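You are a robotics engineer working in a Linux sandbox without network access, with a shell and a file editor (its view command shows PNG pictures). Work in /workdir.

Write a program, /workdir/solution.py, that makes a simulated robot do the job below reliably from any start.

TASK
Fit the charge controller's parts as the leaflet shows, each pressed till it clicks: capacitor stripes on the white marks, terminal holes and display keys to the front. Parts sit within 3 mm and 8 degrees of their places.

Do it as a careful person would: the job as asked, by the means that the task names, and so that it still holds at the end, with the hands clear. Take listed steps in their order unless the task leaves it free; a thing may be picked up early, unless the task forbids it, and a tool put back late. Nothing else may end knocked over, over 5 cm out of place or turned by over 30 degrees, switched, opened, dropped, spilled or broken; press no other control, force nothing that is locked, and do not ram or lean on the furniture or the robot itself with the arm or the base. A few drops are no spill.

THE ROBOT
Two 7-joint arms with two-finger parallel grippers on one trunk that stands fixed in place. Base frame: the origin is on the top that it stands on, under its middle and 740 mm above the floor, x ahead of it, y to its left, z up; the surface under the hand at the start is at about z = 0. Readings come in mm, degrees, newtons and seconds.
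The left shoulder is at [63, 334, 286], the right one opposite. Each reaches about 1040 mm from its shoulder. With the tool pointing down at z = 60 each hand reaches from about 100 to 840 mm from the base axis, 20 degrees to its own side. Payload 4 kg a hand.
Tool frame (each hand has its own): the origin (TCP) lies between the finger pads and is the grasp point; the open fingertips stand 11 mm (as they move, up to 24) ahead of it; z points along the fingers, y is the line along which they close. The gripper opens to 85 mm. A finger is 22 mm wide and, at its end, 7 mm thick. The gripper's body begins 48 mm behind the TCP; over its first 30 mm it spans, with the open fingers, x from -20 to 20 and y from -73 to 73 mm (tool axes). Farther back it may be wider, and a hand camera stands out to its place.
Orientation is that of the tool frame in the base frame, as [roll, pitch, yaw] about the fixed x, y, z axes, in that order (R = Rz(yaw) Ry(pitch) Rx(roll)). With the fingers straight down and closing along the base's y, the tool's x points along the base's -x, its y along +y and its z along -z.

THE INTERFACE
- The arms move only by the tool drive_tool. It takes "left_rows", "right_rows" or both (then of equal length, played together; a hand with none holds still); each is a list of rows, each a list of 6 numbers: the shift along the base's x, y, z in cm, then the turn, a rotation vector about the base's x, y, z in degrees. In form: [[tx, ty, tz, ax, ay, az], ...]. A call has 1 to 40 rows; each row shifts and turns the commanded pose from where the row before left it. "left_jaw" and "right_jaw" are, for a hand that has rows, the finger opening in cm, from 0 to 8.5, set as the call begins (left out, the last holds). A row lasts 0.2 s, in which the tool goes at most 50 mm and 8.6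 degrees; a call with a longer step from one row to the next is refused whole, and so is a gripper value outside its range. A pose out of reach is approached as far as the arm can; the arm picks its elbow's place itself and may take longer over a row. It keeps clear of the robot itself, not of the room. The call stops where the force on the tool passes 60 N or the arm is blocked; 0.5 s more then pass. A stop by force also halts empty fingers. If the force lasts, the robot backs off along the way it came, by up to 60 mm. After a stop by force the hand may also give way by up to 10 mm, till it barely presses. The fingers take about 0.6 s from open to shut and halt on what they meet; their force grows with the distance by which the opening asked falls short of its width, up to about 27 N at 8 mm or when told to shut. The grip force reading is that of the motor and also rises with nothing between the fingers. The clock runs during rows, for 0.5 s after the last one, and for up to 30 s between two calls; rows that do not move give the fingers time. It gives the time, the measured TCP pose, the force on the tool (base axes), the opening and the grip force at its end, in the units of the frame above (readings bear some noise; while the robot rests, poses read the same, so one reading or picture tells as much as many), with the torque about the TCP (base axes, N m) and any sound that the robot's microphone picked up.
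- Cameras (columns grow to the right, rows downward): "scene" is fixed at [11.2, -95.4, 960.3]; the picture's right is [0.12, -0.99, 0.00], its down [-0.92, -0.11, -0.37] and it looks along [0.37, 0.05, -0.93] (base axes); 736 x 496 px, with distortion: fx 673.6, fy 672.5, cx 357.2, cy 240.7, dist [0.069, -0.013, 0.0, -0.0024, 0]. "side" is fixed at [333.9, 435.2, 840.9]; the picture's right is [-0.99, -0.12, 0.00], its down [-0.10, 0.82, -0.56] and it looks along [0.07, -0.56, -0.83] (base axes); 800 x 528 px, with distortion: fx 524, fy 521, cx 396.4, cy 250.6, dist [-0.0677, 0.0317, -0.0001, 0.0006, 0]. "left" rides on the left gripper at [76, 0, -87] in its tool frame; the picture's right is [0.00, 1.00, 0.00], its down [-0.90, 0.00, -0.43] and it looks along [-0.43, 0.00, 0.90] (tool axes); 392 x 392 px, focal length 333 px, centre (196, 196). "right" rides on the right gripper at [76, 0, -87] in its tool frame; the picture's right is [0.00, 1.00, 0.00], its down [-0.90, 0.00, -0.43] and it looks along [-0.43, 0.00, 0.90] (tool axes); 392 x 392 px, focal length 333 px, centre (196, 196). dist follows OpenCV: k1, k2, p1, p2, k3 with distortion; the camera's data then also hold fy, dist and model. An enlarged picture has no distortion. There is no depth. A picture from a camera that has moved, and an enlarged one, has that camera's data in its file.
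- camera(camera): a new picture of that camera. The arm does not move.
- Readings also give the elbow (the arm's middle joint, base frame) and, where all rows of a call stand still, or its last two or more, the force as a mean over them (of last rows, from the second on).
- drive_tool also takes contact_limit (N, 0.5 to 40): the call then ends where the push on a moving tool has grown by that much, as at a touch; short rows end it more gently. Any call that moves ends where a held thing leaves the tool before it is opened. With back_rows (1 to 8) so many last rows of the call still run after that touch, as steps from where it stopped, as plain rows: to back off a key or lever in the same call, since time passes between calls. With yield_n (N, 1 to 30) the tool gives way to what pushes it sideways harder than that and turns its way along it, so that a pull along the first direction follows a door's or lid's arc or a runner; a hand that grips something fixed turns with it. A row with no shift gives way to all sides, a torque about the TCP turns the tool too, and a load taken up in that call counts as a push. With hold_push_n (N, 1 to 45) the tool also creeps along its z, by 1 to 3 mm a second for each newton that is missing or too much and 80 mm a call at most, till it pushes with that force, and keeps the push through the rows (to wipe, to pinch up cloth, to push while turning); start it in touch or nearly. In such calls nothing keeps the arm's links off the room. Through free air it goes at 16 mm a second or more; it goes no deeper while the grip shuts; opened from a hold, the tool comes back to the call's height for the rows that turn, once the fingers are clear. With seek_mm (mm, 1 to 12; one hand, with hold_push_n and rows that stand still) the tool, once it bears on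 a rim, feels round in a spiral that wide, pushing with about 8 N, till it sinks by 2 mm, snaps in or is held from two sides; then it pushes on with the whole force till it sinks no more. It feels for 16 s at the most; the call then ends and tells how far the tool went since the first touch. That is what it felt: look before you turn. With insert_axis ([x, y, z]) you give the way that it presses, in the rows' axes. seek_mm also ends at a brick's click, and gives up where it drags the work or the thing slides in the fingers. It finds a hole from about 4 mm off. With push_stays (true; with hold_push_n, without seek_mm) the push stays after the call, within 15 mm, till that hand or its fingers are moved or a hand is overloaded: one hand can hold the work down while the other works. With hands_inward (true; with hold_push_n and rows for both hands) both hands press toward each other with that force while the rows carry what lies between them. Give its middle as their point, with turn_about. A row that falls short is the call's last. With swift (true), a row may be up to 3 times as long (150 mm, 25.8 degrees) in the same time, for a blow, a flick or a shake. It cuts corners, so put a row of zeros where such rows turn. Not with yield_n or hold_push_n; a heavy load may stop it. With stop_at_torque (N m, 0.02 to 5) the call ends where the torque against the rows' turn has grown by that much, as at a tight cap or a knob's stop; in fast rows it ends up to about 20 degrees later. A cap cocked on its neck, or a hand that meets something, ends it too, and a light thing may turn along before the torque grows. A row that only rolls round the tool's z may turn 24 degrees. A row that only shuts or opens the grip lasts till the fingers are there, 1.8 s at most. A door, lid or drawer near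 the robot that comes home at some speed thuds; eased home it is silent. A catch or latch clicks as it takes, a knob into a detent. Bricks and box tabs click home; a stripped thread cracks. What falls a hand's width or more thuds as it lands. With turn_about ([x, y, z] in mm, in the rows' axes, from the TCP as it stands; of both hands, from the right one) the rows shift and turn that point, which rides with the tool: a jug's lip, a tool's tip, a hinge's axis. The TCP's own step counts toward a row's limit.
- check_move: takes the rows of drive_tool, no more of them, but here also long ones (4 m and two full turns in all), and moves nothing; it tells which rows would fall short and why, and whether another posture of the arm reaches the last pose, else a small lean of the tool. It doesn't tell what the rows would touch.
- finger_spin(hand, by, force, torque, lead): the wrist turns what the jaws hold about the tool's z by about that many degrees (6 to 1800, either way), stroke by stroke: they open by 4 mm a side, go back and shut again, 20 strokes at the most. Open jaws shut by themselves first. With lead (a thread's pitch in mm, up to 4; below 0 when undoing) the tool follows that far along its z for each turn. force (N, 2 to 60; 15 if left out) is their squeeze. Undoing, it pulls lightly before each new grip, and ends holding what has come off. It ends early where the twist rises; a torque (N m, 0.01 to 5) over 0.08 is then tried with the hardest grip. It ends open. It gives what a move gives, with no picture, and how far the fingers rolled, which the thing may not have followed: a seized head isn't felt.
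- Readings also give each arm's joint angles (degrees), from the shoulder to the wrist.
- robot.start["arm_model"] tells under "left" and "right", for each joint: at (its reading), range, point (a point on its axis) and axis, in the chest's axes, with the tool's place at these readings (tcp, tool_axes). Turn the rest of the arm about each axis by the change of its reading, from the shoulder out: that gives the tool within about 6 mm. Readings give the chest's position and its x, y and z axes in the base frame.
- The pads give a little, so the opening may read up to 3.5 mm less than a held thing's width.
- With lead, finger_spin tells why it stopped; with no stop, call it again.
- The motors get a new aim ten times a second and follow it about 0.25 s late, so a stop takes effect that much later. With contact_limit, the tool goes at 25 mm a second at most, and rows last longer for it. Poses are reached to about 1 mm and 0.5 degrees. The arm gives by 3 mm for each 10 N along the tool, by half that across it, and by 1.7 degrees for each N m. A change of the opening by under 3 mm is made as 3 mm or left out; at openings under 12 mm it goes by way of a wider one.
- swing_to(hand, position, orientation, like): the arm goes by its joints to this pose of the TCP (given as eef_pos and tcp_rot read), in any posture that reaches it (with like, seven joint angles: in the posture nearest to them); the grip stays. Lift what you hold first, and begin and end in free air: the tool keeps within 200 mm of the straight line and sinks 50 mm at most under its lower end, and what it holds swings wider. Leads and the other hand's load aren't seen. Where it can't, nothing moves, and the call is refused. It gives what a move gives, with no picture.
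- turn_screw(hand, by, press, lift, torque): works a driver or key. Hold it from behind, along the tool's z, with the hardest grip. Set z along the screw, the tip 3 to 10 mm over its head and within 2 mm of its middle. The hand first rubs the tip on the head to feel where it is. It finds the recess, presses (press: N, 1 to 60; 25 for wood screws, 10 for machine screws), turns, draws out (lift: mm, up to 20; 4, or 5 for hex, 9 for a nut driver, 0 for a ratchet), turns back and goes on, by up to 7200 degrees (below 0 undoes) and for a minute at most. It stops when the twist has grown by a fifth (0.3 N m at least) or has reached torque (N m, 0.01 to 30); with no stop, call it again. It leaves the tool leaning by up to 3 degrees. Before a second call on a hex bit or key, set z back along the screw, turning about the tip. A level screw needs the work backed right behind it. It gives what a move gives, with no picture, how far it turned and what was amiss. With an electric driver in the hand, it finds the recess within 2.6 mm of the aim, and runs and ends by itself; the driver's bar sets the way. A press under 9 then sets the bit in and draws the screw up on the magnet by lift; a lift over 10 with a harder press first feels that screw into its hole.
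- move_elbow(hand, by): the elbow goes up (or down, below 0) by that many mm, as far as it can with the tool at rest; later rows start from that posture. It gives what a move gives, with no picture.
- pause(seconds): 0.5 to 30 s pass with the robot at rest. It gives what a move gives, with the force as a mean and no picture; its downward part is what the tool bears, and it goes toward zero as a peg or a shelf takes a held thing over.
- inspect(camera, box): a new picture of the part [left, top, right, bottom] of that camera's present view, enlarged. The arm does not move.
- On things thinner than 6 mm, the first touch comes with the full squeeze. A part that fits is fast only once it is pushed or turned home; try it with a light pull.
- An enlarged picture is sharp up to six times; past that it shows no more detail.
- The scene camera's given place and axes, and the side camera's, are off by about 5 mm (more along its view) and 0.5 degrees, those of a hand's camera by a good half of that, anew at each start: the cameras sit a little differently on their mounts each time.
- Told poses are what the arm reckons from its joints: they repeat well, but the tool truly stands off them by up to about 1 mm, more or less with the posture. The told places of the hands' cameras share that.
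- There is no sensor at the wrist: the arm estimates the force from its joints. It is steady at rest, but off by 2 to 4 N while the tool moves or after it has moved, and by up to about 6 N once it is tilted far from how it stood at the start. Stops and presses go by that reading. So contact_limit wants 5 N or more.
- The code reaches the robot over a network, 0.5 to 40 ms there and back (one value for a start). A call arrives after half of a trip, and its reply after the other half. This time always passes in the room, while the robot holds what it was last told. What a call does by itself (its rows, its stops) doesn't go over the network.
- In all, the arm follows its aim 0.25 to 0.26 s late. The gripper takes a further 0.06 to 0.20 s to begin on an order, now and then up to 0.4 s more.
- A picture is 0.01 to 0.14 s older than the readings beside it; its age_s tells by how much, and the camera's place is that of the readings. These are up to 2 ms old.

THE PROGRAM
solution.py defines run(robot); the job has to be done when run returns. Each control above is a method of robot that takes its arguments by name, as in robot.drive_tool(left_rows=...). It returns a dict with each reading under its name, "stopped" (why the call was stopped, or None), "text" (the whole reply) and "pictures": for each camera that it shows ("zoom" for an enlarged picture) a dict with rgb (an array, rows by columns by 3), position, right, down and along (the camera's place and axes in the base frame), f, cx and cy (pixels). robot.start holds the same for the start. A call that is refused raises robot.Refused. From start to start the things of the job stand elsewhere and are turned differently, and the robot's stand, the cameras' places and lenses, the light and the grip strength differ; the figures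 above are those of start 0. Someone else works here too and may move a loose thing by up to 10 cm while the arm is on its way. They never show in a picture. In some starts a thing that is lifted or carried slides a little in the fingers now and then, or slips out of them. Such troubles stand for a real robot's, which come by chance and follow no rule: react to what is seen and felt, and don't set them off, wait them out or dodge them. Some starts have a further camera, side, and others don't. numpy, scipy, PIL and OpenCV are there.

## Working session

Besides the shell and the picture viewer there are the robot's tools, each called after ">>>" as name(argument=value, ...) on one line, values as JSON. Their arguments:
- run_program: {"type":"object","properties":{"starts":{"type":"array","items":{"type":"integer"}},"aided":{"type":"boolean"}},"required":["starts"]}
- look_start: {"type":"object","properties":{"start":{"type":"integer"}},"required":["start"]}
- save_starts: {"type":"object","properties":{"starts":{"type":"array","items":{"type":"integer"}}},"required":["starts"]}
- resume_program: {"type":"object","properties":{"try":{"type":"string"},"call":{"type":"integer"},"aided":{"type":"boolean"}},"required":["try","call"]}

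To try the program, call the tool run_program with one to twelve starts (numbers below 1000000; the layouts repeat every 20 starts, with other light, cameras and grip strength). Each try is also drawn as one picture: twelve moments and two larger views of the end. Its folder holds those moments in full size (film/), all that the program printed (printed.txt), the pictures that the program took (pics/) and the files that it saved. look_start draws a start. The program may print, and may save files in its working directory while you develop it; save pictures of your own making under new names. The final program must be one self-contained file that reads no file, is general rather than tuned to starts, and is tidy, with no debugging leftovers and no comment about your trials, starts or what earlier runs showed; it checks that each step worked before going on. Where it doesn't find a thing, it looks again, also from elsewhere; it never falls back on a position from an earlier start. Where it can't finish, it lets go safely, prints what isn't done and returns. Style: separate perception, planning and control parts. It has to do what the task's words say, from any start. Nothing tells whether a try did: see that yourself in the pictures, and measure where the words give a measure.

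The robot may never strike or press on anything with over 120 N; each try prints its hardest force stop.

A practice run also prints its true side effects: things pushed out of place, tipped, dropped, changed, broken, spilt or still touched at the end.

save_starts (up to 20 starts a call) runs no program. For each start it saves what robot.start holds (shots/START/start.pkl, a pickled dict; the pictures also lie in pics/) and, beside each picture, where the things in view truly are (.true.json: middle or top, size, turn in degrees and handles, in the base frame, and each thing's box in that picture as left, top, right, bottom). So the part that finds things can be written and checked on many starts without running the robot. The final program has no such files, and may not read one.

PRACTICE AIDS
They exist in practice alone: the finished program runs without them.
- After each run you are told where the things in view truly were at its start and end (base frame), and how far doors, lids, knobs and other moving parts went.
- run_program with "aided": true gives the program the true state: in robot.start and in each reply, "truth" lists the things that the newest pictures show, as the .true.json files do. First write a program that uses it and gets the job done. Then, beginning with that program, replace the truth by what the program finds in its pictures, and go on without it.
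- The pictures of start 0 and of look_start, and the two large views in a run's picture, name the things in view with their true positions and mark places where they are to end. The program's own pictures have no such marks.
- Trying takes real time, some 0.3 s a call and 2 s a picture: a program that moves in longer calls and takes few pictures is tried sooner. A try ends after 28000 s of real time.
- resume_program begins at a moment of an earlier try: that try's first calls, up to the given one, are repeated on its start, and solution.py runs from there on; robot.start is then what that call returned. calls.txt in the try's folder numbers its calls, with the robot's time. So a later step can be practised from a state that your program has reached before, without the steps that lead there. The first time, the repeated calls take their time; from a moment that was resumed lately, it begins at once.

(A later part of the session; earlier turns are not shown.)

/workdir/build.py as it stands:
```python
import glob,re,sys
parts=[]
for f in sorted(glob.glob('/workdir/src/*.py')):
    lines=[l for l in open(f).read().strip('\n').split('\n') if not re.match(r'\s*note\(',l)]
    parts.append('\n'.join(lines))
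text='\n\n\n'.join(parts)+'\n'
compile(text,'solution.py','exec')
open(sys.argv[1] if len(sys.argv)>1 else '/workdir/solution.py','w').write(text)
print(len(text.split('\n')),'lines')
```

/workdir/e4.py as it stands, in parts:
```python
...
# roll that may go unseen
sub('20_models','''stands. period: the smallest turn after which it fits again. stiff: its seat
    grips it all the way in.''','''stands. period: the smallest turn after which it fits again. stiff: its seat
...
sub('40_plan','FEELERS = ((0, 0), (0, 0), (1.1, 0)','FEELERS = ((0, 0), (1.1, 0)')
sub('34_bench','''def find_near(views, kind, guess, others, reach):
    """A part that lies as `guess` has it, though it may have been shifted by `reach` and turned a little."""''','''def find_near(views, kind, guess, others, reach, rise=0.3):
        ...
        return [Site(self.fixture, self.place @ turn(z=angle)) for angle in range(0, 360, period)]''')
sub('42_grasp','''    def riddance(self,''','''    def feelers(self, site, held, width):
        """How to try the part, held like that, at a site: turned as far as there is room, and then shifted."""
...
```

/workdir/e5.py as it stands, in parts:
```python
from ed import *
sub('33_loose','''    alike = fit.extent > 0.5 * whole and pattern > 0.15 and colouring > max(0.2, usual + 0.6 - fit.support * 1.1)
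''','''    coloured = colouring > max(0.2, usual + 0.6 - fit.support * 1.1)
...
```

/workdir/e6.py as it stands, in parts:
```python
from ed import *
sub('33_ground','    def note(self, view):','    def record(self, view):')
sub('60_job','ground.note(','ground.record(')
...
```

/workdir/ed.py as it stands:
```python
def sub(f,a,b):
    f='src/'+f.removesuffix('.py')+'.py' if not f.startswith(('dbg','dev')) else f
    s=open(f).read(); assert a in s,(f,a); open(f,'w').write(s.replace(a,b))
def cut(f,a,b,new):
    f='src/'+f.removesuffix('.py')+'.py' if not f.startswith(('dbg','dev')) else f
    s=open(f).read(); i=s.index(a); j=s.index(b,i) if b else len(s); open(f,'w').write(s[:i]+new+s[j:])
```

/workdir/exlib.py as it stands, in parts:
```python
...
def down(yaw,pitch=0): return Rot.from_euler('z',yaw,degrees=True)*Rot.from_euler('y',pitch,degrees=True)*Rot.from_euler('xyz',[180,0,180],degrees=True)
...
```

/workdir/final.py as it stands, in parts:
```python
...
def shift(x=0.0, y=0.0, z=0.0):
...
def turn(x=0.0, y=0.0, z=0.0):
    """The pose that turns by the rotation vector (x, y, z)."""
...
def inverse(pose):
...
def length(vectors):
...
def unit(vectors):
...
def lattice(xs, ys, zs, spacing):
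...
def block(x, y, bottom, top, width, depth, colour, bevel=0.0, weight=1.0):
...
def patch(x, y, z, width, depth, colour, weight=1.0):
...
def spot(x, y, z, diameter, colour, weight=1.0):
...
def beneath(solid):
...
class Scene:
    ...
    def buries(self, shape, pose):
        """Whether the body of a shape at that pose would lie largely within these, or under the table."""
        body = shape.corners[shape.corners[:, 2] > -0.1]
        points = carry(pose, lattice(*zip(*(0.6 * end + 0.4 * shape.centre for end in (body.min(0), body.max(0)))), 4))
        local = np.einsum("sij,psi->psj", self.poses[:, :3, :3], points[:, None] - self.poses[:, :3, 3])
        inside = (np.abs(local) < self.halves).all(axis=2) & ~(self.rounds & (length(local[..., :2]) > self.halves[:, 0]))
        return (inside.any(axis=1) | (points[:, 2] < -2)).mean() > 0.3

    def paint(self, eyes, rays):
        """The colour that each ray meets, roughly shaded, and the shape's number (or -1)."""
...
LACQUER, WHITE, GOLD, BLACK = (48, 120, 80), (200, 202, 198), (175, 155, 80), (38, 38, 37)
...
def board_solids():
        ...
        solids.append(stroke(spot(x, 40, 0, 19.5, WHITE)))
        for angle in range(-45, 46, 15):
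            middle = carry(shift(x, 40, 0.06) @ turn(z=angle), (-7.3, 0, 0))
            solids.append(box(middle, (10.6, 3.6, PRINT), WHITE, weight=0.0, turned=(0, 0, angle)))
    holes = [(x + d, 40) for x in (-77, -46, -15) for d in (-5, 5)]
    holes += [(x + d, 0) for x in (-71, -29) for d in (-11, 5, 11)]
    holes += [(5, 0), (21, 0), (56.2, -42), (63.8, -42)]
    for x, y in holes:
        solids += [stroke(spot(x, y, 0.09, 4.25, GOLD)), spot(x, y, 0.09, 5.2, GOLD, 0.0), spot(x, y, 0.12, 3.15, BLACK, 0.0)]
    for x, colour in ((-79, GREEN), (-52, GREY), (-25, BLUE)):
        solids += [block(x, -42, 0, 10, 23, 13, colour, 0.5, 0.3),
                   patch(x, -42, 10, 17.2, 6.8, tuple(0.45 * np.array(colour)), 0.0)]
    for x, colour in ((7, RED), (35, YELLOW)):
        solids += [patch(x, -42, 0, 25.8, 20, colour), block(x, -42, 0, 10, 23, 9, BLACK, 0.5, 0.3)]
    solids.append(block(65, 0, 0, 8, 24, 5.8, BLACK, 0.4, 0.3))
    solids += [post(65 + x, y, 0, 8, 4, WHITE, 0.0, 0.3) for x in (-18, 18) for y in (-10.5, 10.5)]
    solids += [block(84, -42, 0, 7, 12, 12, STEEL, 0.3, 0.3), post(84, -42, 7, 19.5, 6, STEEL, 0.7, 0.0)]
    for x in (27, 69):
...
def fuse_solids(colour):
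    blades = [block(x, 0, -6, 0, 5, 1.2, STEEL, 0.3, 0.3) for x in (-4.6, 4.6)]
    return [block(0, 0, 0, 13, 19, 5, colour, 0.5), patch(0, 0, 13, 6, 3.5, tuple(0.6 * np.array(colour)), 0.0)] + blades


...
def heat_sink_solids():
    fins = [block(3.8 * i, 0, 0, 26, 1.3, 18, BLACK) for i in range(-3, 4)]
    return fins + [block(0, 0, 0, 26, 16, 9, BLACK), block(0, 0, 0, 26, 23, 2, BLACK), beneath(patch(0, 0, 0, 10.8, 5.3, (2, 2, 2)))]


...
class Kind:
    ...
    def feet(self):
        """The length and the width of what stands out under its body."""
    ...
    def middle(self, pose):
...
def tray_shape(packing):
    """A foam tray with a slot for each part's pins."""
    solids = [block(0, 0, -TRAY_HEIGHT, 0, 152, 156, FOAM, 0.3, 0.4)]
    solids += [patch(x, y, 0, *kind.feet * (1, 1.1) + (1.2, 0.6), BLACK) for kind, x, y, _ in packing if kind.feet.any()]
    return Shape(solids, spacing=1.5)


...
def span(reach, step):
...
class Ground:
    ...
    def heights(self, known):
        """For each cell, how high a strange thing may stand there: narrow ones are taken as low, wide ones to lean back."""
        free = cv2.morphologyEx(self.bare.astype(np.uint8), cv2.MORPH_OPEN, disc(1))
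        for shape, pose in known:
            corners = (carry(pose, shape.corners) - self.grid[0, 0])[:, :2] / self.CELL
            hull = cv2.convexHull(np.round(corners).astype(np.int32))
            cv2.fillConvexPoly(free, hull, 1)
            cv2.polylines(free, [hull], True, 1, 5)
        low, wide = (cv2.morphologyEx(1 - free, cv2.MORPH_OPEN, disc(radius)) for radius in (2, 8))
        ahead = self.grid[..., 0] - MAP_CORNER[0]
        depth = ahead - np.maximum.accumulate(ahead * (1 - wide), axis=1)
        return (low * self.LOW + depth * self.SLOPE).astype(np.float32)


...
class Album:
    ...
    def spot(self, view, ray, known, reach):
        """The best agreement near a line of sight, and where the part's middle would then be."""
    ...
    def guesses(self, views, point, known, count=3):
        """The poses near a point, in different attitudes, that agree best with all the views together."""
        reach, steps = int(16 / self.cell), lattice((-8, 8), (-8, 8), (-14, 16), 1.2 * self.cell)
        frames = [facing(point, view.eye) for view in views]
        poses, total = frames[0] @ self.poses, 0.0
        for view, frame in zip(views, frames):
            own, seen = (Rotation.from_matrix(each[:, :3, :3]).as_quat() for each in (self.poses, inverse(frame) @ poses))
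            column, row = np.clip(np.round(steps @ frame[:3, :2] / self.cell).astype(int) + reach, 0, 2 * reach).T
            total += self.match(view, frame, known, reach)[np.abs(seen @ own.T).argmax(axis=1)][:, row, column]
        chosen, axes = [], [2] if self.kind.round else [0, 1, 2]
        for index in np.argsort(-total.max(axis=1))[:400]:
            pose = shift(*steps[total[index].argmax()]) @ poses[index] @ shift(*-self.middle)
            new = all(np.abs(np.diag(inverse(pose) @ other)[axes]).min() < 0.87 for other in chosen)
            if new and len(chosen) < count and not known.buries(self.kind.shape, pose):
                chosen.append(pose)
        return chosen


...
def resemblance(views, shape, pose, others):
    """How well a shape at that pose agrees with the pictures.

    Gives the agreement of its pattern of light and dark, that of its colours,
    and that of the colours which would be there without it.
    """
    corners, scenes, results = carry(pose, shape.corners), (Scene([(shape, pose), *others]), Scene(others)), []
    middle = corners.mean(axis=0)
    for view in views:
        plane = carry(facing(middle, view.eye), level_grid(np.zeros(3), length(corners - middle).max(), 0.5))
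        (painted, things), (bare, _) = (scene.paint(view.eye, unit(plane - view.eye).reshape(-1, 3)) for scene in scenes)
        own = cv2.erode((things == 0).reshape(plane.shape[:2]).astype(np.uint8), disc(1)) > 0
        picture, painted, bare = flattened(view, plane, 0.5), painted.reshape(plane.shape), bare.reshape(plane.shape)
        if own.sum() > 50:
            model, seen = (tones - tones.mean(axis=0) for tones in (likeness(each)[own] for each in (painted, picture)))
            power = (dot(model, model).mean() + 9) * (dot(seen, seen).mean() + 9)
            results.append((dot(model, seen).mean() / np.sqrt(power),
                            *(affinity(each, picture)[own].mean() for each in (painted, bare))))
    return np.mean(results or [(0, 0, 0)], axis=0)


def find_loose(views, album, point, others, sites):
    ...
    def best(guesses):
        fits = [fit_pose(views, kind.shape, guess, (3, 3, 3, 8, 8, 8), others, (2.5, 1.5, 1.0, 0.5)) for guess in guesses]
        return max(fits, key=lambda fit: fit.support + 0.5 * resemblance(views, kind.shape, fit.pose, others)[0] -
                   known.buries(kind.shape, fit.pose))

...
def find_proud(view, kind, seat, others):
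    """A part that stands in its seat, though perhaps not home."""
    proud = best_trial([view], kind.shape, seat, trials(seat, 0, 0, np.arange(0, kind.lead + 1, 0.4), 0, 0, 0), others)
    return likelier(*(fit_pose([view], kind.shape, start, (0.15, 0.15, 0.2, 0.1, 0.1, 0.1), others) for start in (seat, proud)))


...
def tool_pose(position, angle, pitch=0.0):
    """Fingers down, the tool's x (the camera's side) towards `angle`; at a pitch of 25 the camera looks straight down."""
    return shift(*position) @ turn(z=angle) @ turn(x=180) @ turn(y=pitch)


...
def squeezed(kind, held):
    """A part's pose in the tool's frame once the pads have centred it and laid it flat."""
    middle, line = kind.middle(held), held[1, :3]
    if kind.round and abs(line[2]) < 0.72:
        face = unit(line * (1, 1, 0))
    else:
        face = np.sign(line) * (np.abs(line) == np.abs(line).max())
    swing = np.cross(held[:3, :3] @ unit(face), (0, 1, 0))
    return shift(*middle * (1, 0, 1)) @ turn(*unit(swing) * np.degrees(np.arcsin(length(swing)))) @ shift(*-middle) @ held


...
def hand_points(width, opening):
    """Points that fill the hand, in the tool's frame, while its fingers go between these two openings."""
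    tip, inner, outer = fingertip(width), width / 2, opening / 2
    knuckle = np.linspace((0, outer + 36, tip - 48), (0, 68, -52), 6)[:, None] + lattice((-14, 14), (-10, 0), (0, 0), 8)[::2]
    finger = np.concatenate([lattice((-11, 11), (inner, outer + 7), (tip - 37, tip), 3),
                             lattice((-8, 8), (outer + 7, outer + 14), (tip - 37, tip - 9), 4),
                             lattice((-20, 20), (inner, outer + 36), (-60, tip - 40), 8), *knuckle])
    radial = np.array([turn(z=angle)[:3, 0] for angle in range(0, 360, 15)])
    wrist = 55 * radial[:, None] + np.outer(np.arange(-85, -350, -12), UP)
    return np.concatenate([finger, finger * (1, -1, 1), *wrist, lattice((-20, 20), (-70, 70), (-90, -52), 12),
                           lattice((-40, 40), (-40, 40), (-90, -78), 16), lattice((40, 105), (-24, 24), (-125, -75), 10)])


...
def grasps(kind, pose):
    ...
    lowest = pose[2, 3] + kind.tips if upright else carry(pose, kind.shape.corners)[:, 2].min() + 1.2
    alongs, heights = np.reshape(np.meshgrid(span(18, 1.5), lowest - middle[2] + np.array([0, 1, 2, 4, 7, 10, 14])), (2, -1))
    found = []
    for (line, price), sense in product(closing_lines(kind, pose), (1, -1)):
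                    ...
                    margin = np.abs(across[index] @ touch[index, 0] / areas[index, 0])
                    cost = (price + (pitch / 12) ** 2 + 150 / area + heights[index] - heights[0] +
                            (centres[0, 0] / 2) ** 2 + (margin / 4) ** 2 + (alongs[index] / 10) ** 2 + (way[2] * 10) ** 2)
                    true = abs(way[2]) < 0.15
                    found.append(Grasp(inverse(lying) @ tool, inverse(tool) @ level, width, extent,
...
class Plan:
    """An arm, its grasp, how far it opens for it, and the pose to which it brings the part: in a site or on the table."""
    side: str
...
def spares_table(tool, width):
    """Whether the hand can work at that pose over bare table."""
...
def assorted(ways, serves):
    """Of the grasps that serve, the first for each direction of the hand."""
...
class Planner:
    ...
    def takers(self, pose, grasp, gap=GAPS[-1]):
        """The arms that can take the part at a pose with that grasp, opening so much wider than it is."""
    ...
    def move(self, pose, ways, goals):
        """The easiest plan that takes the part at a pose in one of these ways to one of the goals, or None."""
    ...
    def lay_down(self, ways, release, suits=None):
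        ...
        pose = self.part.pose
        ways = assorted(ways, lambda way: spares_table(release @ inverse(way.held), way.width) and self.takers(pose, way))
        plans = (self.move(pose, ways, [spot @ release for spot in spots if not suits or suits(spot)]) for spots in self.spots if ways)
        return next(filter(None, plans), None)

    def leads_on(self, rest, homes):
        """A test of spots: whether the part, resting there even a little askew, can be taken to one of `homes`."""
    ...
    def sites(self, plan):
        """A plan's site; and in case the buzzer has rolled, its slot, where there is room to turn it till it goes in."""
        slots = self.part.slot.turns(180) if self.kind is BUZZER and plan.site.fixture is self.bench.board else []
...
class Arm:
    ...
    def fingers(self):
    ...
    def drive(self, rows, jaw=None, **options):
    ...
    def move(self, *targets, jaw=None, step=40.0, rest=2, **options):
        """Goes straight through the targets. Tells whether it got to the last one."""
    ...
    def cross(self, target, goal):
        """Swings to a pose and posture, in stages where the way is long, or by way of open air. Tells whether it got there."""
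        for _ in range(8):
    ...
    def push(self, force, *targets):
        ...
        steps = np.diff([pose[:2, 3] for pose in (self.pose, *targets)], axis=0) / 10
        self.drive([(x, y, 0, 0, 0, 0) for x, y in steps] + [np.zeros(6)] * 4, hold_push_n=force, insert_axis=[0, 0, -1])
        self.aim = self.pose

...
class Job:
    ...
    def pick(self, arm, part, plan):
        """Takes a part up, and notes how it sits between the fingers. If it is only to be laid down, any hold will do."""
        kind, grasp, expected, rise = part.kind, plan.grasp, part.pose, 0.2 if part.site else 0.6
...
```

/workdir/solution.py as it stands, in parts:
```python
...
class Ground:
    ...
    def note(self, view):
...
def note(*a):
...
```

```bash
cd /workdir; cat > e7.py <<'EOF'
from ed import *
sub('10_geometry','''        inside = (np.abs(local) < self.halves).all(axis=2) & ~(self.rounds & (length(local[..., :2]) > self.halves[:, 0]))
''','''        cornered = self.rounds & (length(local[..., :2]) > self.halves[:, 0])
        inside = (np.abs(local) < self.halves).all(axis=2) & ~cornered
''')
sub('20_models','''spot(x, y, 0.09, 5.2, GOLD, 0.0), spot(x, y, 0.12, 3.15, BLACK, 0.0)]''','''spot(x, y, 0.09, 5.2, GOLD, 0.0),
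                   spot(x, y, 0.12, 3.15, BLACK, 0.0)]''')
sub('20_models','''    return [block(0, 0, 0, 13, 19, 5, colour, 0.5), patch(0, 0, 13, 6, 3.5, tuple(0.6 * np.array(colour)), 0.0)] + blades
''','''    window = patch(0, 0, 13, 6, 3.5, tuple(0.6 * np.array(colour)), 0.0)
    return [block(0, 0, 0, 13, 19, 5, colour, 0.5), window] + blades
''')
sub('20_models','''    return fins + [block(0, 0, 0, 26, 16, 9, BLACK), block(0, 0, 0, 26, 23, 2, BLACK), beneath(patch(0, 0, 0, 10.8, 5.3, (2, 2, 2)))]
''','''    pocket = beneath(patch(0, 0, 0, 10.8, 5.3, (2, 2, 2)))
    return fins + [block(0, 0, 0, 26, 16, 9, BLACK), block(0, 0, 0, 26, 23, 2, BLACK), pocket]
''')
sub('20_models','''(1.2, 0.6), BLACK) for kind, x, y, _ in packing if kind.feet.any()]''','''(1.2, 0.6), BLACK)
               for kind, x, y, _ in packing if kind.feet.any()]''')
sub('33_ground','''"""For each cell, how high a strange thing may stand there: narrow ones are taken as low, wide ones to lean back."""''',
'''"""How high a strange thing may stand in each cell: narrow ones are taken as low, wide ones to lean back."""''')
sub('33_loose','''as_quat() for each in (self.poses, inverse(frame) @ poses))''','''as_quat()
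                         for each in (self.poses, inverse(frame) @ poses))''')
sub('33_loose','''        (painted, things), (bare, _) = (scene.paint(view.eye, unit(plane - view.eye).reshape(-1, 3)) for scene in scenes)
''','''        rays = unit(plane - view.eye).reshape(-1, 3)
        (painted, things), (bare, _) = (scene.paint(view.eye, rays) for scene in scenes)
''')
sub('33_loose','''(2.5, 1.5, 1.0, 0.5)) for guess in guesses]''','''(2.5, 1.5, 1.0, 0.5))
                for guess in guesses]''')
sub('34_bench','''0.1, 0.1, 0.1), others) for start in (seat, proud)))''','''0.1, 0.1, 0.1), others)
                      for start in (seat, proud)))''')
sub('40_plan','''"""Fingers down, the tool's x (the camera's side) towards `angle`; at a pitch of 25 the camera looks straight down."""''',
'''"""Fingers down, the tool's x (the camera's side) towards `angle`. At a pitch of 25 the camera looks plumb down."""''')
sub('40_plan','''    return shift(*middle * (1, 0, 1)) @ turn(*unit(swing) * np.degrees(np.arcsin(length(swing)))) @ shift(*-middle) @ held
''','''    flatten = turn(*unit(swing) * np.degrees(np.arcsin(length(swing))))
    return shift(*middle * (1, 0, 1)) @ flatten @ shift(*-middle) @ held
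''')
sub('42_grasp','''    knuckle = np.linspace((0, outer + 36, tip - 48), (0, 68, -52), 6)[:, None] + lattice((-14, 14), (-10, 0), (0, 0), 8)[::2]
''','''    link = np.linspace((0, outer + 36, tip - 48), (0, 68, -52), 6)
    knuckle = link[:, None] + lattice((-14, 14), (-10, 0), (0, 0), 8)[::2]
''')
sub('42_grasp','''    return np.concatenate([finger, finger * (1, -1, 1), *wrist, lattice((-20, 20), (-70, 70), (-90, -52), 12),
                           lattice((-40, 40), (-40, 40), (-90, -78), 16), lattice((40, 105), (-24, 24), (-125, -75), 10)])
''','''    body = lattice((-20, 20), (-70, 70), (-90, -52), 12), lattice((-40, 40), (-40, 40), (-90, -78), 16)
    camera = lattice((40, 105), (-24, 24), (-125, -75), 10)
    return np.concatenate([finger, finger * (1, -1, 1), *wrist, *body, camera])
''')
sub('42_grasp','''    alongs, heights = np.reshape(np.meshgrid(span(18, 1.5), lowest - middle[2] + np.array([0, 1, 2, 4, 7, 10, 14])), (2, -1))
''','''    levels = lowest - middle[2] + np.array([0, 1, 2, 4, 7, 10, 14])
    alongs, heights = np.reshape(np.meshgrid(span(18, 1.5), levels), (2, -1))
''')
sub('42_grasp','''                    cost = (price + (pitch / 12) ** 2 + 150 / area + heights[index] - heights[0] +
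                            (centres[0, 0] / 2) ** 2 + (margin / 4) ** 2 + (alongs[index] / 10) ** 2 + (way[2] * 10) ** 2)
''','''                    flaws = np.array([pitch / 12, centres[0, 0] / 2, margin / 4, alongs[index] / 10, way[2] * 10])
                    cost = price + 150 / area + heights[index] - heights[0] + flaws @ flaws
''')
sub('42_grasp','''"""An arm, its grasp, how far it opens for it, and the pose to which it brings the part: in a site or on the table."""''',
'''"""An arm, its grasp, how far it opens for it, and where it brings the part: into a site or onto the table."""''')
sub('42_grasp','''        ways = assorted(ways, lambda way: spares_table(release @ inverse(way.held), way.width) and self.takers(pose, way))
        plans = (self.move(pose, ways, [spot @ release for spot in spots if not suits or suits(spot)]) for spots in self.spots if ways)
''','''        ways = assorted(ways, lambda way: spares_table(release @ inverse(way.held), way.width) and
                        self.takers(pose, way))
        plans = (self.move(pose, ways, [spot @ release for spot in spots if not suits or suits(spot)])
                 for spots in self.spots if ways)
''')
sub('42_grasp','''"""A plan's site; and in case the buzzer has rolled, its slot, where there is room to turn it till it goes in."""''',
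'''"""A plan's site; and in case the buzzer has rolled, its slot, which has room to turn it till it goes in."""''')
sub('50_arm','''"""Swings to a pose and posture, in stages where the way is long, or by way of open air. Tells whether it got there."""''',
'''"""Swings to a pose and posture, in stages or by way of open air if need be. Tells whether it got there."""''')
sub('50_arm','''        self.drive([(x, y, 0, 0, 0, 0) for x, y in steps] + [np.zeros(6)] * 4, hold_push_n=force, insert_axis=[0, 0, -1])
''','''        rows = [(x, y, 0, 0, 0, 0) for x, y in steps] + [np.zeros(6)] * 4
        self.drive(rows, hold_push_n=force, insert_axis=[0, 0, -1])
''')
sub('60_job','''"""Takes a part up, and notes how it sits between the fingers. If it is only to be laid down, any hold will do."""''',
'''"""Takes a part up, and notes how it sits between the fingers. To lay it down again, any hold will do."""''')
EOF
python e7.py; python build.py final.py; awk 'length>120 {print NR": "length": "$0}' final.py
cat > unused.py <<'EOF'
import ast,sys,collections,builtins
t=ast.parse(open(sys.argv[1]).read())
loads=collections.Counter(); 
for n in ast.walk(t):
    if isinstance(n,ast.Name) and isinstance(n.ctx,ast.Load): loads[n.id]+=1
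    if isinstance(n,ast.Attribute) and isinstance(n.ctx,ast.Load): loads[n.attr]+=1
defined=set(dir(builtins))
for n in ast.walk(t):
    names=[]
    if isinstance(n,(ast.FunctionDef,ast.ClassDef)): names=[n.name]
    if isinstance(n,ast.Name) and isinstance(n.ctx,ast.Store): names=[n.id]
    if isinstance(n,ast.Attribute) and isinstance(n.ctx,ast.Store): names=[n.attr]
    if isinstance(n,ast.alias): names=[n.asname or n.name]
    if isinstance(n,ast.arg): names=[n.arg]
    if isinstance(n,ast.ExceptHandler) and n.name: names=[n.name]
    defined|=set(names)
    for x in names:
        if not loads[x] and not x.startswith('_'): print('unused',x,getattr(n,'lineno',''))
for n in ast.walk(t):
    if isinstance(n,ast.Name) and n.id not in defined: print('undefined',n.id,n.lineno)
for f in ast.walk(t):
    if isinstance(f,ast.FunctionDef):
        st={n.id for n in ast.walk(f) if isinstance(n,ast.Name) and isinstance(n.ctx,ast.Store)}|{a.arg for a in f.args.args}
        ld={n.id for n in ast.walk(f) if isinstance(n,ast.Name) and isinstance(n.ctx,ast.Load)}
        if st-ld-{'_','self'}: print('local',f.name,st-ld-{'_','self'})
EOF
python unused.py final.py; grep -n -i "start\b\|trial\|earlier\|run " final.py | grep '#\|"""'
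```

```text
2288 lines
60:    """The six numbers that nudge `start` into `end`, in the axes of `start`."""
591:        """How strongly the slopes of colour (points, trials, channels) speak for each edge."""
696:    """The points of a level square round `middle`: rows run along y, columns along x."""
```

```bash
cd /workdir; export OMP_NUM_THREADS=1 OPENBLAS_NUM_THREADS=1; head -20 t9.py; cat dev.py | head -20; cat src/*.py dbg.py > solution.py; time python mock.py 5
```

```text
exec(open('dev.py').read())
import time
def bench_of(i):
    t=json.load(open(f'shots/{i}/pics/000_scene.true.json'))['things']
    for c in('side','left','right'):
        try: t+= json.load(open(f'shots/{i}/pics/000_{c}.true.json'))['things']
        except Exception: pass
    b=Bench(); b.board.pose=shift(336.5,-58,30)@turn(z=-90); d={x['name']:x for x in t}
    g=d['grey terminal block']; b.trays[0].pose=shift(*g['centre'][:2],12)@turn(z=g['yaw'])
    g=d['red fuse']; b.trays[1].pose=shift(*g['centre'][:2],12)@turn(z=g['yaw'])@shift(y=55)
    s=load(f'shots/{i}/start.pkl')
    return b,{side:Kinematics(s['arm_model'][side],np.array(s['chest position'])) for side in REST}
import glob,pickle,sys,json
exec(''.join(open(f).read() for f in sorted(glob.glob('/workdir/src/*.py'))))
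np.set_printoptions(precision=2,suppress=True,linewidth=170)
def load(f): return pickle.load(open(f,'rb'))
def save(f,im): cv2.imwrite(f,np.clip(im,0,255).astype(np.uint8)[...,::-1])
HE0={'left':nudge([-0.87,-2.83,1.94,-0.07,-0.05,-0.23]),'right':nudge([1.17,0.69,-5.08,-0.13,-0.16,0])}
def ortho(views,pose,xr,yr,z=0,s=8):
    X,Y=np.meshgrid(np.arange(xr[0]*s,xr[1]*s)/s,np.arange(yr[1]*s,yr[0]*s,-1)/s)
    P=carry(pose,np.stack([X,Y,0*X+z],-1)); out=np.zeros(X.shape+(3,),np.float32)
    for v in views:
        uv=v.project(P); m=v.inside(uv,-.5); out[m]=v.sample(uv)[m]
    return out
def overlay(e,pose,k=3,crop=None,img=None):
    v=e.view; im=cv2.resize(np.clip(v.rgb*1.25,0,255).astype(np.uint8),None,fx=k,fy=k,interpolation=cv2.INTER_CUBIC) if img is None else img
    if len(e.points):
      uv=(v.project(carry(pose,e.points))+.5)*k-.5; m=e.misses(pose); sc=v.focal[0]/np.linalg.norm(pose[:3,3]-v.eye)
      for p,w,x,d in zip(uv,e.weights,e.expected,m):
        if x<.03: continue
        c=(0,255,0) if w>.3*x and abs(d)<max(.35*sc,.8) else (255,0,255)
        cv2.circle(im,tuple(np.round(p*16).astype(int)),14,c,-1,cv2.LINE_AA,4)
All parts are fitted.
clicked 16 rim 0 calls 389 refused 0
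[]
real	1m2.035s
user	1m0.265s
sys	0m1.515s
```

```bash
cd /workdir; python build.py; cmp solution.py final.py && grep -c "note(\|truth\|open(\|pickle" solution.py
```

```text
2288 lines
0
```

>>> run_program(starts=[200,201,202,203,204,205,206,207,208,209], aided=false)

```text
start 200: the program ran to its end; ended at 781 s after 428 calls; force stops 0; side effects: none; picture: runs/026_start200/film.png
truly, at the start (base frame, mm): red fuse middle [362.0, -282.0, 15.0], turned -90.0 degrees; yellow fuse middle [326.0, 175.0, 15.0], turned -81.0 degrees; buzzer middle [362.0, -232.0, 15.0], turned -90.0 degrees; display module middle [418.0, -331.0, 14.0], turned -90.0 degrees; green terminal block middle [333.0, 126.0, 15.0], turned 99.0 degrees; grey terminal block middle [380.0, 184.0, 15.0], turned -81.0 degrees; blue terminal block middle [318.0, 225.0, 15.0], turned -81.0 degrees; menu knob middle [363.0, -332.0, 20.0], turned -90.0 degrees; relay middle [372.0, 233.0, 21.0], turned -81.0 degrees; relay middle [387.0, 134.0, 21.0], turned 99.0 degrees; ring choke middle [417.0, -231.0, 24.0], turned -90.0 degrees; heat sink middle [472.0, -281.0, 25.0], turned -90.0 degrees; heat sink middle [473.0, -331.0, 25.0], turned -90.0 degrees; capacitor middle [427.0, 241.0, 25.0], turned -81.0 degrees; capacitor middle [434.0, 192.0, 25.0], turned 99.0 degrees; capacitor middle [472.0, -231.0, 25.0], turned -90.0 degrees
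truly, at the end (base frame, mm): red fuse middle [295.0, -65.0, 43.0], turned 90.0 degrees; yellow fuse middle [295.0, -94.0, 43.0], turned -90.0 degrees; buzzer middle [295.0, -118.0, 33.0], turned 90.0 degrees; display module middle [337.0, -123.0, 40.0], turned -90.0 degrees; green terminal block middle [295.0, 21.0, 43.0], turned -90.0 degrees; grey terminal block middle [295.0, -6.0, 43.0], turned -90.0 degrees; blue terminal block middle [295.0, -33.0, 43.0], turned -90.0 degrees; menu knob middle [295.0, -142.0, 48.0], turned 90.0 degrees; relay middle [337.0, 13.0, 39.0], turned -90.0 degrees; relay middle [337.0, -29.0, 39.0], turned -90.0 degrees; ring choke middle [337.0, -71.0, 42.0], turned 90.0 degrees; heat sink middle [377.0, -85.0, 43.0], turned -90.0 degrees; heat sink middle [377.0, -127.0, 43.0], turned -90.0 degrees; capacitor middle [377.0, 19.0, 43.0], turned -90.0 degrees; capacitor middle [377.0, -12.0, 43.0], turned -90.0 degrees; capacitor middle [377.0, -43.0, 43.0], turned -91.0 degrees
heat sink: it is not between the fingers
All parts are fitted.

start 201: the program ran to its end; ended at 1295 s after 614 calls; force stops 0; side effects: none; picture: runs/026_start201/film.png
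truly, at the start (base frame, mm): red fuse middle [247.0, -295.0, 15.0], turned -116.0 degrees; yellow fuse middle [180.0, 197.0, 15.0], turned -88.0 degrees; buzzer middle [269.0, -250.0, 15.0], turned -116.0 degrees; display module middle [274.0, -364.0, 14.0], turned -116.0 degrees; green terminal block middle [182.0, 147.0, 15.0], turned 92.0 degrees; grey terminal block middle [235.0, 198.0, 15.0], turned -88.0 degrees; blue terminal block middle [179.0, 247.0, 15.0], turned -88.0 degrees; menu knob middle [224.0, -339.0, 20.0], turned -116.0 degrees; relay middle [234.0, 248.0, 21.0], turned -88.0 degrees; relay middle [237.0, 148.0, 21.0], turned 92.0 degrees; ring choke middle [318.0, -274.0, 24.0], turned -116.0 degrees; heat sink middle [345.0, -344.0, 25.0], turned -116.0 degrees; heat sink middle [323.0, -388.0, 25.0], turned -116.0 degrees; capacitor middle [289.0, 250.0, 25.0], turned -88.0 degrees; capacitor middle [290.0, 200.0, 25.0], turned 92.0 degrees; capacitor middle [367.0, -299.0, 25.0], turned -116.0 degrees
truly, at the end (base frame, mm): red fuse middle [295.0, -65.0, 43.0], turned -90.0 degrees; yellow fuse middle [295.0, -94.0, 43.0], turned -90.0 degrees; buzzer middle [295.0, -119.0, 33.0], turned -93.0 degrees; display module middle [337.0, -123.0, 40.0], turned -90.0 degrees; green terminal block middle [295.0, 21.0, 43.0], turned -90.0 degrees; grey terminal block middle [295.0, -7.0, 43.0], turned -90.0 degrees; blue terminal block middle [295.0, -34.0, 43.0], turned -90.0 degrees; menu knob middle [295.0, -142.0, 48.0], turned -91.0 degrees; relay middle [337.0, 12.0, 39.0], turned -90.0 degrees; relay middle [337.0, -30.0, 39.0], turned -90.0 degrees; ring choke middle [337.0, -71.0, 42.0], turned -90.0 degrees; heat sink middle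 [377.0, -86.0, 43.0], turned -90.0 degrees; heat sink middle [377.0, -128.0, 43.0], turned -90.0 degrees; capacitor middle [377.0, 18.0, 43.0], turned -90.0 degrees; capacitor middle [377.0, -13.0, 43.0], turned -90.0 degrees; capacitor middle [377.0, -44.0, 43.0], turned -90.0 degrees
red fuse: it slipped out of the fingers
red fuse: it slipped out of the fingers
All parts are fitted.

start 202: the program ran to its end; ended at 692 s after 390 calls; force stops 0; side effects: none; picture: runs/026_start202/film.png
truly, at the start (base frame, mm): red fuse middle [348.0, -311.0, 15.0], turned -73.0 degrees; yellow fuse middle [337.0, 192.0, 15.0], turned -109.0 degrees; buzzer middle [334.0, -263.0, 15.0], turned -73.0 degrees; display module middle [415.0, -343.0, 14.0], turned -73.0 degrees; green terminal block middle [321.0, 145.0, 15.0], turned 71.0 degrees; grey terminal block middle [389.0, 174.0, 15.0], turned -109.0 degrees; blue terminal block middle [353.0, 239.0, 15.0], turned -109.0 degrees; menu knob middle [363.0, -359.0, 20.0], turned -73.0 degrees; relay middle [405.0, 222.0, 21.0], turned -109.0 degrees; relay middle [373.0, 127.0, 21.0], turned 71.0 degrees; ring choke middle [386.0, -247.0, 24.0], turned -73.0 degrees; heat sink middle [453.0, -279.0, 25.0], turned -73.0 degrees; heat sink middle [468.0, -327.0, 25.0], turned -73.0 degrees; capacitor middle [457.0, 204.0, 25.0], turned -109.0 degrees; capacitor middle [441.0, 157.0, 25.0], turned 71.0 degrees; capacitor middle [439.0, -231.0, 25.0], turned -73.0 degrees
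truly, at the end (base frame, mm): red fuse middle [295.0, -65.0, 43.0], turned 90.0 degrees; yellow fuse middle [295.0, -94.0, 43.0], turned -90.0 degrees; buzzer middle [295.0, -118.0, 33.0], turned 90.0 degrees; display module middle [337.0, -123.0, 40.0], turned -90.0 degrees; green terminal block middle [295.0, 21.0, 43.0], turned -90.0 degrees; grey terminal block middle [295.0, -6.0, 43.0], turned -90.0 degrees; blue terminal block middle [295.0, -33.0, 43.0], turned -90.0 degrees; menu knob middle [295.0, -142.0, 48.0], turned 90.0 degrees; relay middle [337.0, 13.0, 39.0], turned -90.0 degrees; relay middle [337.0, -29.0, 39.0], turned -90.0 degrees; ring choke middle [337.0, -71.0, 42.0], turned 90.0 degrees; heat sink middle [377.0, -85.0, 43.0], turned 90.0 degrees; heat sink middle [377.0, -127.0, 43.0], turned 90.0 degrees; capacitor middle [377.0, 19.0, 43.0], turned -90.0 degrees; capacitor middle [377.0, -12.0, 43.0], turned -91.0 degrees; capacitor middle [377.0, -43.0, 43.0], turned -90.0 degrees
All parts are fitted.

start 203: the program ran to its end; ended at 1366 s after 631 calls; force stops 0; side effects: none; picture: runs/026_start203/film.png
truly, at the start (base frame, mm): red fuse middle [373.0, -288.0, 15.0], turned -88.0 degrees; yellow fuse middle [289.0, 224.0, 15.0], turned -99.0 degrees; buzzer middle [371.0, -239.0, 15.0], turned -88.0 degrees; display module middle [430.0, -336.0, 14.0], turned -88.0 degrees; green terminal block middle [282.0, 174.0, 15.0], turned 81.0 degrees; grey terminal block middle [343.0, 216.0, 15.0], turned -99.0 degrees; blue terminal block middle [297.0, 273.0, 15.0], turned -99.0 degrees; menu knob middle [375.0, -338.0, 20.0], turned -88.0 degrees; relay middle [351.0, 265.0, 21.0], turned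 -99.0 degrees; relay middle [336.0, 166.0, 21.0], turned 81.0 degrees; ring choke middle [426.0, -237.0, 24.0], turned -88.0 degrees; heat sink middle [483.0, -284.0, 25.0], turned -88.0 degrees; heat sink middle [485.0, -334.0, 25.0], turned -88.0 degrees; capacitor middle [405.0, 257.0, 25.0], turned -99.0 degrees; capacitor middle [398.0, 207.0, 25.0], turned 81.0 degrees; capacitor middle [481.0, -234.0, 25.0], turned -88.0 degrees
truly, at the end (base frame, mm): red fuse middle [295.0, -65.0, 43.0], turned -90.0 degrees; yellow fuse middle [295.0, -94.0, 43.0], turned 90.0 degrees; buzzer middle [295.0, -118.0, 33.0], turned -90.0 degrees; display module middle [337.0, -123.0, 40.0], turned -90.0 degrees; green terminal block middle [295.0, 21.0, 43.0], turned -90.0 degrees; grey terminal block middle [295.0, -6.0, 43.0], turned -90.0 degrees; blue terminal block middle [295.0, -33.0, 43.0], turned -90.0 degrees; menu knob middle [295.0, -142.0, 48.0], turned 59.0 degrees; relay middle [337.0, 13.0, 39.0], turned -90.0 degrees; relay middle [337.0, -29.0, 39.0], turned -90.0 degrees; ring choke middle [337.0, -71.0, 42.0], turned 90.0 degrees; heat sink middle [377.0, -85.0, 43.0], turned -90.0 degrees; heat sink middle [377.0, -127.0, 43.0], turned -90.0 degrees; capacitor middle [377.0, 19.0, 43.0], turned -90.0 degrees; capacitor middle [377.0, -12.0, 43.0], turned -90.0 degrees; capacitor middle [377.0, -43.0, 43.0], turned -90.0 degrees
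menu knob: it slipped out of the fingers
menu knob: it has turned in the fingers
All parts are fitted.

start 204: the program ran to its end; ended at 675 s after 388 calls; force stops 0; side effects: none; picture: runs/026_start204/film.png
truly, at the start (base frame, mm): red fuse middle [278.0, -289.0, 15.0], turned -121.0 degrees; yellow fuse middle [336.0, 197.0, 15.0], turned -75.0 degrees; buzzer middle [303.0, -246.0, 15.0], turned -121.0 degrees; display module middle [299.0, -360.0, 14.0], turned -121.0 degrees; green terminal block middle [349.0, 149.0, 15.0], turned 105.0 degrees; grey terminal block middle [389.0, 211.0, 15.0], turned -75.0 degrees; blue terminal block middle [323.0, 245.0, 15.0], turned -75.0 degrees; menu knob middle [252.0, -332.0, 20.0], turned -121.0 degrees; relay middle [377.0, 259.0, 21.0], turned -75.0 degrees; relay middle [402.0, 163.0, 21.0], turned 105.0 degrees; ring choke middle [351.0, -274.0, 24.0], turned -121.0 degrees; heat sink middle [372.0, -345.0, 25.0], turned -121.0 degrees; heat sink middle [347.0, -388.0, 25.0], turned -121.0 degrees; capacitor middle [430.0, 273.0, 25.0], turned -75.0 degrees; capacitor middle [442.0, 225.0, 25.0], turned 105.0 degrees; capacitor middle [398.0, -302.0, 25.0], turned -121.0 degrees
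truly, at the end (base frame, mm): red fuse middle [295.0, -65.0, 43.0], turned -90.0 degrees; yellow fuse middle [295.0, -94.0, 43.0], turned -90.0 degrees; buzzer middle [295.0, -118.0, 33.0], turned -90.0 degrees; display module middle [337.0, -123.0, 40.0], turned -90.0 degrees; green terminal block middle [295.0, 21.0, 43.0], turned -90.0 degrees; grey terminal block middle [295.0, -6.0, 43.0], turned -90.0 degrees; blue terminal block middle [295.0, -33.0, 43.0], turned -90.0 degrees; menu knob middle [295.0, -142.0, 48.0], turned -89.0 degrees; relay middle [337.0, 13.0, 39.0], turned -90.0 degrees; relay middle [337.0, -29.0, 39.0], turned -90.0 degrees; ring choke middle [337.0, -71.0, 42.0], turned -90.0 degrees; heat sink middle [377.0, -85.0, 43.0], turned -90.0 degrees; heat sink middle [377.0, -127.0, 43.0], turned -90.0 degrees; capacitor middle [377.0, 19.0, 43.0], turned -90.0 degrees; capacitor middle [377.0, -12.0, 43.0], turned -90.0 degrees; capacitor middle [377.0, -43.0, 43.0], turned -90.0 degrees
All parts are fitted.

start 205: the program ran to its end; ended at 719 s after 414 calls; force stops 0; side effects: none; picture: runs/026_start205/film.png
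truly, at the start (base frame, mm): red fuse middle [241.0, -295.0, 15.0], turned -89.0 degrees; yellow fuse middle [261.0, 199.0, 15.0], turned -91.0 degrees; buzzer middle [240.0, -245.0, 15.0], turned -89.0 degrees; display module middle [296.0, -344.0, 14.0], turned -89.0 degrees; green terminal block middle [260.0, 149.0, 15.0], turned 89.0 degrees; grey terminal block middle [316.0, 198.0, 15.0], turned -91.0 degrees; blue terminal block middle [262.0, 249.0, 15.0], turned -91.0 degrees; menu knob middle [241.0, -345.0, 20.0], turned -89.0 degrees; relay middle [317.0, 248.0, 21.0], turned -91.0 degrees; relay middle [315.0, 148.0, 21.0], turned 89.0 degrees; ring choke middle [295.0, -244.0, 24.0], turned -89.0 degrees; heat sink middle [350.0, -293.0, 25.0], turned -89.0 degrees; heat sink middle [351.0, -343.0, 25.0], turned -89.0 degrees; capacitor middle [372.0, 246.0, 25.0], turned -91.0 degrees; capacitor middle [371.0, 196.0, 25.0], turned 89.0 degrees; capacitor middle [350.0, -243.0, 25.0], turned -89.0 degrees
truly, at the end (base frame, mm): red fuse middle [295.0, -65.0, 43.0], turned -90.0 degrees; yellow fuse middle [295.0, -94.0, 43.0], turned -90.0 degrees; buzzer middle [295.0, -118.0, 33.0], turned -92.0 degrees; display module middle [337.0, -123.0, 40.0], turned -90.0 degrees; green terminal block middle [295.0, 20.0, 43.0], turned -90.0 degrees; grey terminal block middle [295.0, -7.0, 43.0], turned -90.0 degrees; blue terminal block middle [295.0, -34.0, 43.0], turned -90.0 degrees; menu knob middle [295.0, -142.0, 48.0], turned -90.0 degrees; relay middle [337.0, 12.0, 39.0], turned -90.0 degrees; relay middle [337.0, -30.0, 39.0], turned -90.0 degrees; ring choke middle [337.0, -71.0, 42.0], turned -90.0 degrees; heat sink middle [377.0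, -85.0, 43.0], turned 90.0 degrees; heat sink middle [377.0, -127.0, 43.0], turned 90.0 degrees; capacitor middle [377.0, 18.0, 43.0], turned -90.0 degrees; capacitor middle [377.0, -13.0, 43.0], turned -90.0 degrees; capacitor middle [377.0, -43.0, 43.0], turned -91.0 degrees
All parts are fitted.

start 206: the program ran to its end; ended at 693 s after 394 calls; force stops 0; side effects: none; picture: runs/026_start206/film.png
truly, at the start (base frame, mm): red fuse middle [268.0, -286.0, 15.0], turned -86.0 degrees; yellow fuse middle [338.0, 191.0, 15.0], turned -99.0 degrees; buzzer middle [265.0, -236.0, 15.0], turned -86.0 degrees; display module middle [326.0, -333.0, 14.0], turned -86.0 degrees; green terminal block middle [330.0, 141.0, 15.0], turned 81.0 degrees; grey terminal block middle [393.0, 182.0, 15.0], turned -99.0 degrees; blue terminal block middle [346.0, 240.0, 15.0], turned -99.0 degrees; menu knob middle [271.0, -336.0, 20.0], turned -86.0 degrees; relay middle [400.0, 232.0, 21.0], turned -99.0 degrees; relay middle [385.0, 133.0, 21.0], turned 81.0 degrees; ring choke middle [320.0, -233.0, 24.0], turned -86.0 degrees; heat sink middle [378.0, -279.0, 25.0], turned -86.0 degrees; heat sink middle [381.0, -329.0, 25.0], turned -86.0 degrees; capacitor middle [455.0, 223.0, 25.0], turned -99.0 degrees; capacitor middle [447.0, 174.0, 25.0], turned 81.0 degrees; capacitor middle [374.0, -229.0, 25.0], turned -86.0 degrees
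truly, at the end (base frame, mm): red fuse middle [295.0, -65.0, 43.0], turned -90.0 degrees; yellow fuse middle [295.0, -94.0, 43.0], turned 90.0 degrees; buzzer middle [295.0, -118.0, 33.0], turned -90.0 degrees; display module middle [337.0, -123.0, 40.0], turned -90.0 degrees; green terminal block middle [295.0, 21.0, 43.0], turned -90.0 degrees; grey terminal block middle [295.0, -6.0, 43.0], turned -90.0 degrees; blue terminal block middle [295.0, -33.0, 43.0], turned -90.0 degrees; menu knob middle [295.0, -142.0, 48.0], turned -90.0 degrees; relay middle [337.0, 13.0, 39.0], turned -90.0 degrees; relay middle [337.0, -29.0, 39.0], turned -90.0 degrees; ring choke middle [337.0, -71.0, 42.0], turned 90.0 degrees; heat sink middle [377.0, -85.0, 43.0], turned -90.0 degrees; heat sink middle [377.0, -127.0, 43.0], turned -90.0 degrees; capacitor middle [377.0, 19.0, 43.0], turned -90.0 degrees; capacitor middle [377.0, -12.0, 43.0], turned -90.0 degrees; capacitor middle [377.0, -43.0, 43.0], turned -90.0 degrees
All parts are fitted.

start 207: the program ran to its end; ended at 669 s after 393 calls; force stops 0; side effects: none; picture: runs/026_start207/film.png
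truly, at the start (base frame, mm): red fuse middle [281.0, -303.0, 15.0], turned -124.0 degrees; yellow fuse middle [332.0, 160.0, 15.0], turned -51.0 degrees; buzzer middle [309.0, -262.0, 15.0], turned -124.0 degrees; display module middle [299.0, -375.0, 14.0], turned -124.0 degrees; green terminal block middle [363.0, 120.0, 15.0], turned 129.0 degrees; grey terminal block middle [375.0, 194.0, 15.0], turned -51.0 degrees; blue terminal block middle [301.0, 199.0, 15.0], turned -51.0 degrees; menu knob middle [254.0, -345.0, 20.0], turned -124.0 degrees; relay middle [344.0, 233.0, 21.0], turned -51.0 degrees; relay middle [406.0, 155.0, 21.0], turned 129.0 degrees; ring choke middle [355.0, -292.0, 24.0], turned -124.0 degrees; heat sink middle [373.0, -364.0, 25.0], turned -124.0 degrees; heat sink middle [345.0, -406.0, 25.0], turned -124.0 degrees; capacitor middle [387.0, 267.0, 25.0], turned -51.0 degrees; capacitor middle [418.0, 228.0, 25.0], turned 129.0 degrees; capacitor middle [401.0, -323.0, 25.0], turned -124.0 degrees
truly, at the end (base frame, mm): red fuse middle [295.0, -65.0, 43.0], turned -90.0 degrees; yellow fuse middle [295.0, -94.0, 43.0], turned -90.0 degrees; buzzer middle [295.0, -119.0, 33.0], turned -91.0 degrees; display module middle [337.0, -123.0, 40.0], turned -90.0 degrees; green terminal block middle [295.0, 20.0, 43.0], turned -90.0 degrees; grey terminal block middle [295.0, -7.0, 43.0], turned -90.0 degrees; blue terminal block middle [295.0, -34.0, 43.0], turned -90.0 degrees; menu knob middle [295.0, -143.0, 48.0], turned -90.0 degrees; relay middle [337.0, 12.0, 39.0], turned -90.0 degrees; relay middle [337.0, -30.0, 39.0], turned -90.0 degrees; ring choke middle [337.0, -72.0, 42.0], turned -90.0 degrees; heat sink middle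 [377.0, -85.0, 43.0], turned -90.0 degrees; heat sink middle [377.0, -127.0, 43.0], turned -90.0 degrees; capacitor middle [377.0, 18.0, 43.0], turned -90.0 degrees; capacitor middle [377.0, -13.0, 43.0], turned -90.0 degrees; capacitor middle [377.0, -43.0, 43.0], turned -90.0 degrees
All parts are fitted.

start 208: the program ran to its end; ended at 665 s after 383 calls; force stops 0; side effects: none; picture: runs/026_start208/film.png
truly, at the start (base frame, mm): red fuse middle [260.0, -310.0, 15.0], turned -104.0 degrees; yellow fuse middle [312.0, 169.0, 15.0], turned -84.0 degrees; buzzer middle [272.0, -262.0, 15.0], turned -104.0 degrees; display module middle [302.0, -372.0, 14.0], turned -104.0 degrees; green terminal block middle [317.0, 120.0, 15.0], turned 96.0 degrees; grey terminal block middle [367.0, 175.0, 15.0], turned -84.0 degrees; blue terminal block middle [308.0, 219.0, 15.0], turned -84.0 degrees; menu knob middle [248.0, -359.0, 20.0], turned -104.0 degrees; relay middle [362.0, 224.0, 21.0], turned -84.0 degrees; relay middle [372.0, 125.0, 21.0], turned 96.0 degrees; ring choke middle [325.0, -275.0, 24.0], turned -104.0 degrees; heat sink middle [367.0, -336.0, 25.0], turned -104.0 degrees; heat sink middle [355.0, -385.0, 25.0], turned -104.0 degrees; capacitor middle [417.0, 230.0, 25.0], turned -84.0 degrees; capacitor middle [422.0, 180.0, 25.0], turned 96.0 degrees; capacitor middle [379.0, -288.0, 25.0], turned -104.0 degrees
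truly, at the end (base frame, mm): red fuse middle [295.0, -65.0, 43.0], turned -90.0 degrees; yellow fuse middle [295.0, -94.0, 43.0], turned -90.0 degrees; buzzer middle [295.0, -118.0, 33.0], turned -90.0 degrees; display module middle [337.0, -123.0, 40.0], turned -90.0 degrees; green terminal block middle [295.0, 21.0, 43.0], turned -90.0 degrees; grey terminal block middle [295.0, -6.0, 43.0], turned -90.0 degrees; blue terminal block middle [295.0, -33.0, 43.0], turned -90.0 degrees; menu knob middle [295.0, -142.0, 48.0], turned -90.0 degrees; relay middle [337.0, 13.0, 39.0], turned -90.0 degrees; relay middle [337.0, -29.0, 39.0], turned -90.0 degrees; ring choke middle [337.0, -71.0, 42.0], turned -90.0 degrees; heat sink middle [377.0, -85.0, 43.0], turned -90.0 degrees; heat sink middle [377.0, -127.0, 43.0], turned -90.0 degrees; capacitor middle [377.0, 19.0, 43.0], turned -90.0 degrees; capacitor middle [377.0, -12.0, 43.0], turned -90.0 degrees; capacitor middle [377.0, -43.0, 43.0], turned -90.0 degrees
All parts are fitted.

start 209: the program ran to its end; ended at 772 s after 420 calls; force stops 0; side effects: none; picture: runs/026_start209/film.png
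truly, at the start (base frame, mm): red fuse middle [276.0, -321.0, 15.0], turned -75.0 degrees; yellow fuse middle [328.0, 203.0, 15.0], turned -85.0 degrees; buzzer middle [263.0, -273.0, 15.0], turned -75.0 degrees; display module middle [341.0, -356.0, 14.0], turned -75.0 degrees; green terminal block middle [332.0, 153.0, 15.0], turned 95.0 degrees; grey terminal block middle [383.0, 208.0, 15.0], turned -85.0 degrees; blue terminal block middle [324.0, 253.0, 15.0], turned -85.0 degrees; menu knob middle [288.0, -370.0, 20.0], turned -75.0 degrees; relay middle [378.0, 258.0, 21.0], turned -85.0 degrees; relay middle [387.0, 158.0, 21.0], turned 95.0 degrees; ring choke middle [316.0, -259.0, 24.0], turned -75.0 degrees; heat sink middle [382.0, -294.0, 25.0], turned -75.0 degrees; heat sink middle [395.0, -342.0, 25.0], turned -75.0 degrees; capacitor middle [433.0, 262.0, 25.0], turned -85.0 degrees; capacitor middle [438.0, 212.0, 25.0], turned 95.0 degrees; capacitor middle [370.0, -245.0, 25.0], turned -75.0 degrees
truly, at the end (base frame, mm): red fuse middle [295.0, -65.0, 43.0], turned 90.0 degrees; yellow fuse middle [295.0, -94.0, 43.0], turned -90.0 degrees; buzzer middle [295.0, -118.0, 33.0], turned -90.0 degrees; display module middle [337.0, -123.0, 40.0], turned -90.0 degrees; green terminal block middle [295.0, 21.0, 43.0], turned -90.0 degrees; grey terminal block middle [295.0, -6.0, 43.0], turned -90.0 degrees; blue terminal block middle [295.0, -33.0, 43.0], turned -90.0 degrees; menu knob middle [295.0, -142.0, 48.0], turned 89.0 degrees; relay middle [337.0, 13.0, 39.0], turned -90.0 degrees; relay middle [337.0, -29.0, 39.0], turned -90.0 degrees; ring choke middle [337.0, -71.0, 42.0], turned 90.0 degrees; heat sink middle [377.0,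 -85.0, 43.0], turned 91.0 degrees; heat sink middle [377.0, -127.0, 43.0], turned 90.0 degrees; capacitor middle [377.0, 19.0, 43.0], turned -90.0 degrees; capacitor middle [377.0, -12.0, 43.0], turned -90.0 degrees; capacitor middle [377.0, -43.0, 43.0], turned -91.0 degrees
heat sink: it slipped out of the fingers
All parts are fitted.
```

```bash
cd /workdir; python lf.py 026; echo; ls runs/026_start203 runs/026_start203/film; ls runs/026_start203/pics | tail -5; cat runs/026_start203/printed.txt
```

```text
026_start200 183:0.0/0.1  026_start201 34:0.0/0.1  026_start202 216:0.0/0.1  026_start203 21:0.1/0.2  026_start204 205:0.0/0.1  026_start205 201:0.0/0.1  026_start206 35:0.1/0.7  026_start207 191:0.0/0.1  026_start208 237:0.0/0.1  026_start209 209:0.0/0.1  
runs/026_start203:
calls.txt
film
film.png
pics
printed.txt
solution.py

runs/026_start203/film:
00_0s.png
01_47s.png
02_99s.png
03_150s.png
04_214s.png
05_296s.png
06_464s.png
07_659s.png
08_862s.png
09_1018s.png
10_1192s.png
11_1366s.png
683_zoom.png
684_zoom.json
684_zoom.png
685_zoom.json
685_zoom.png
menu knob: it slipped out of the fingers
menu knob: it has turned in the fingers
All parts are fitted.
```

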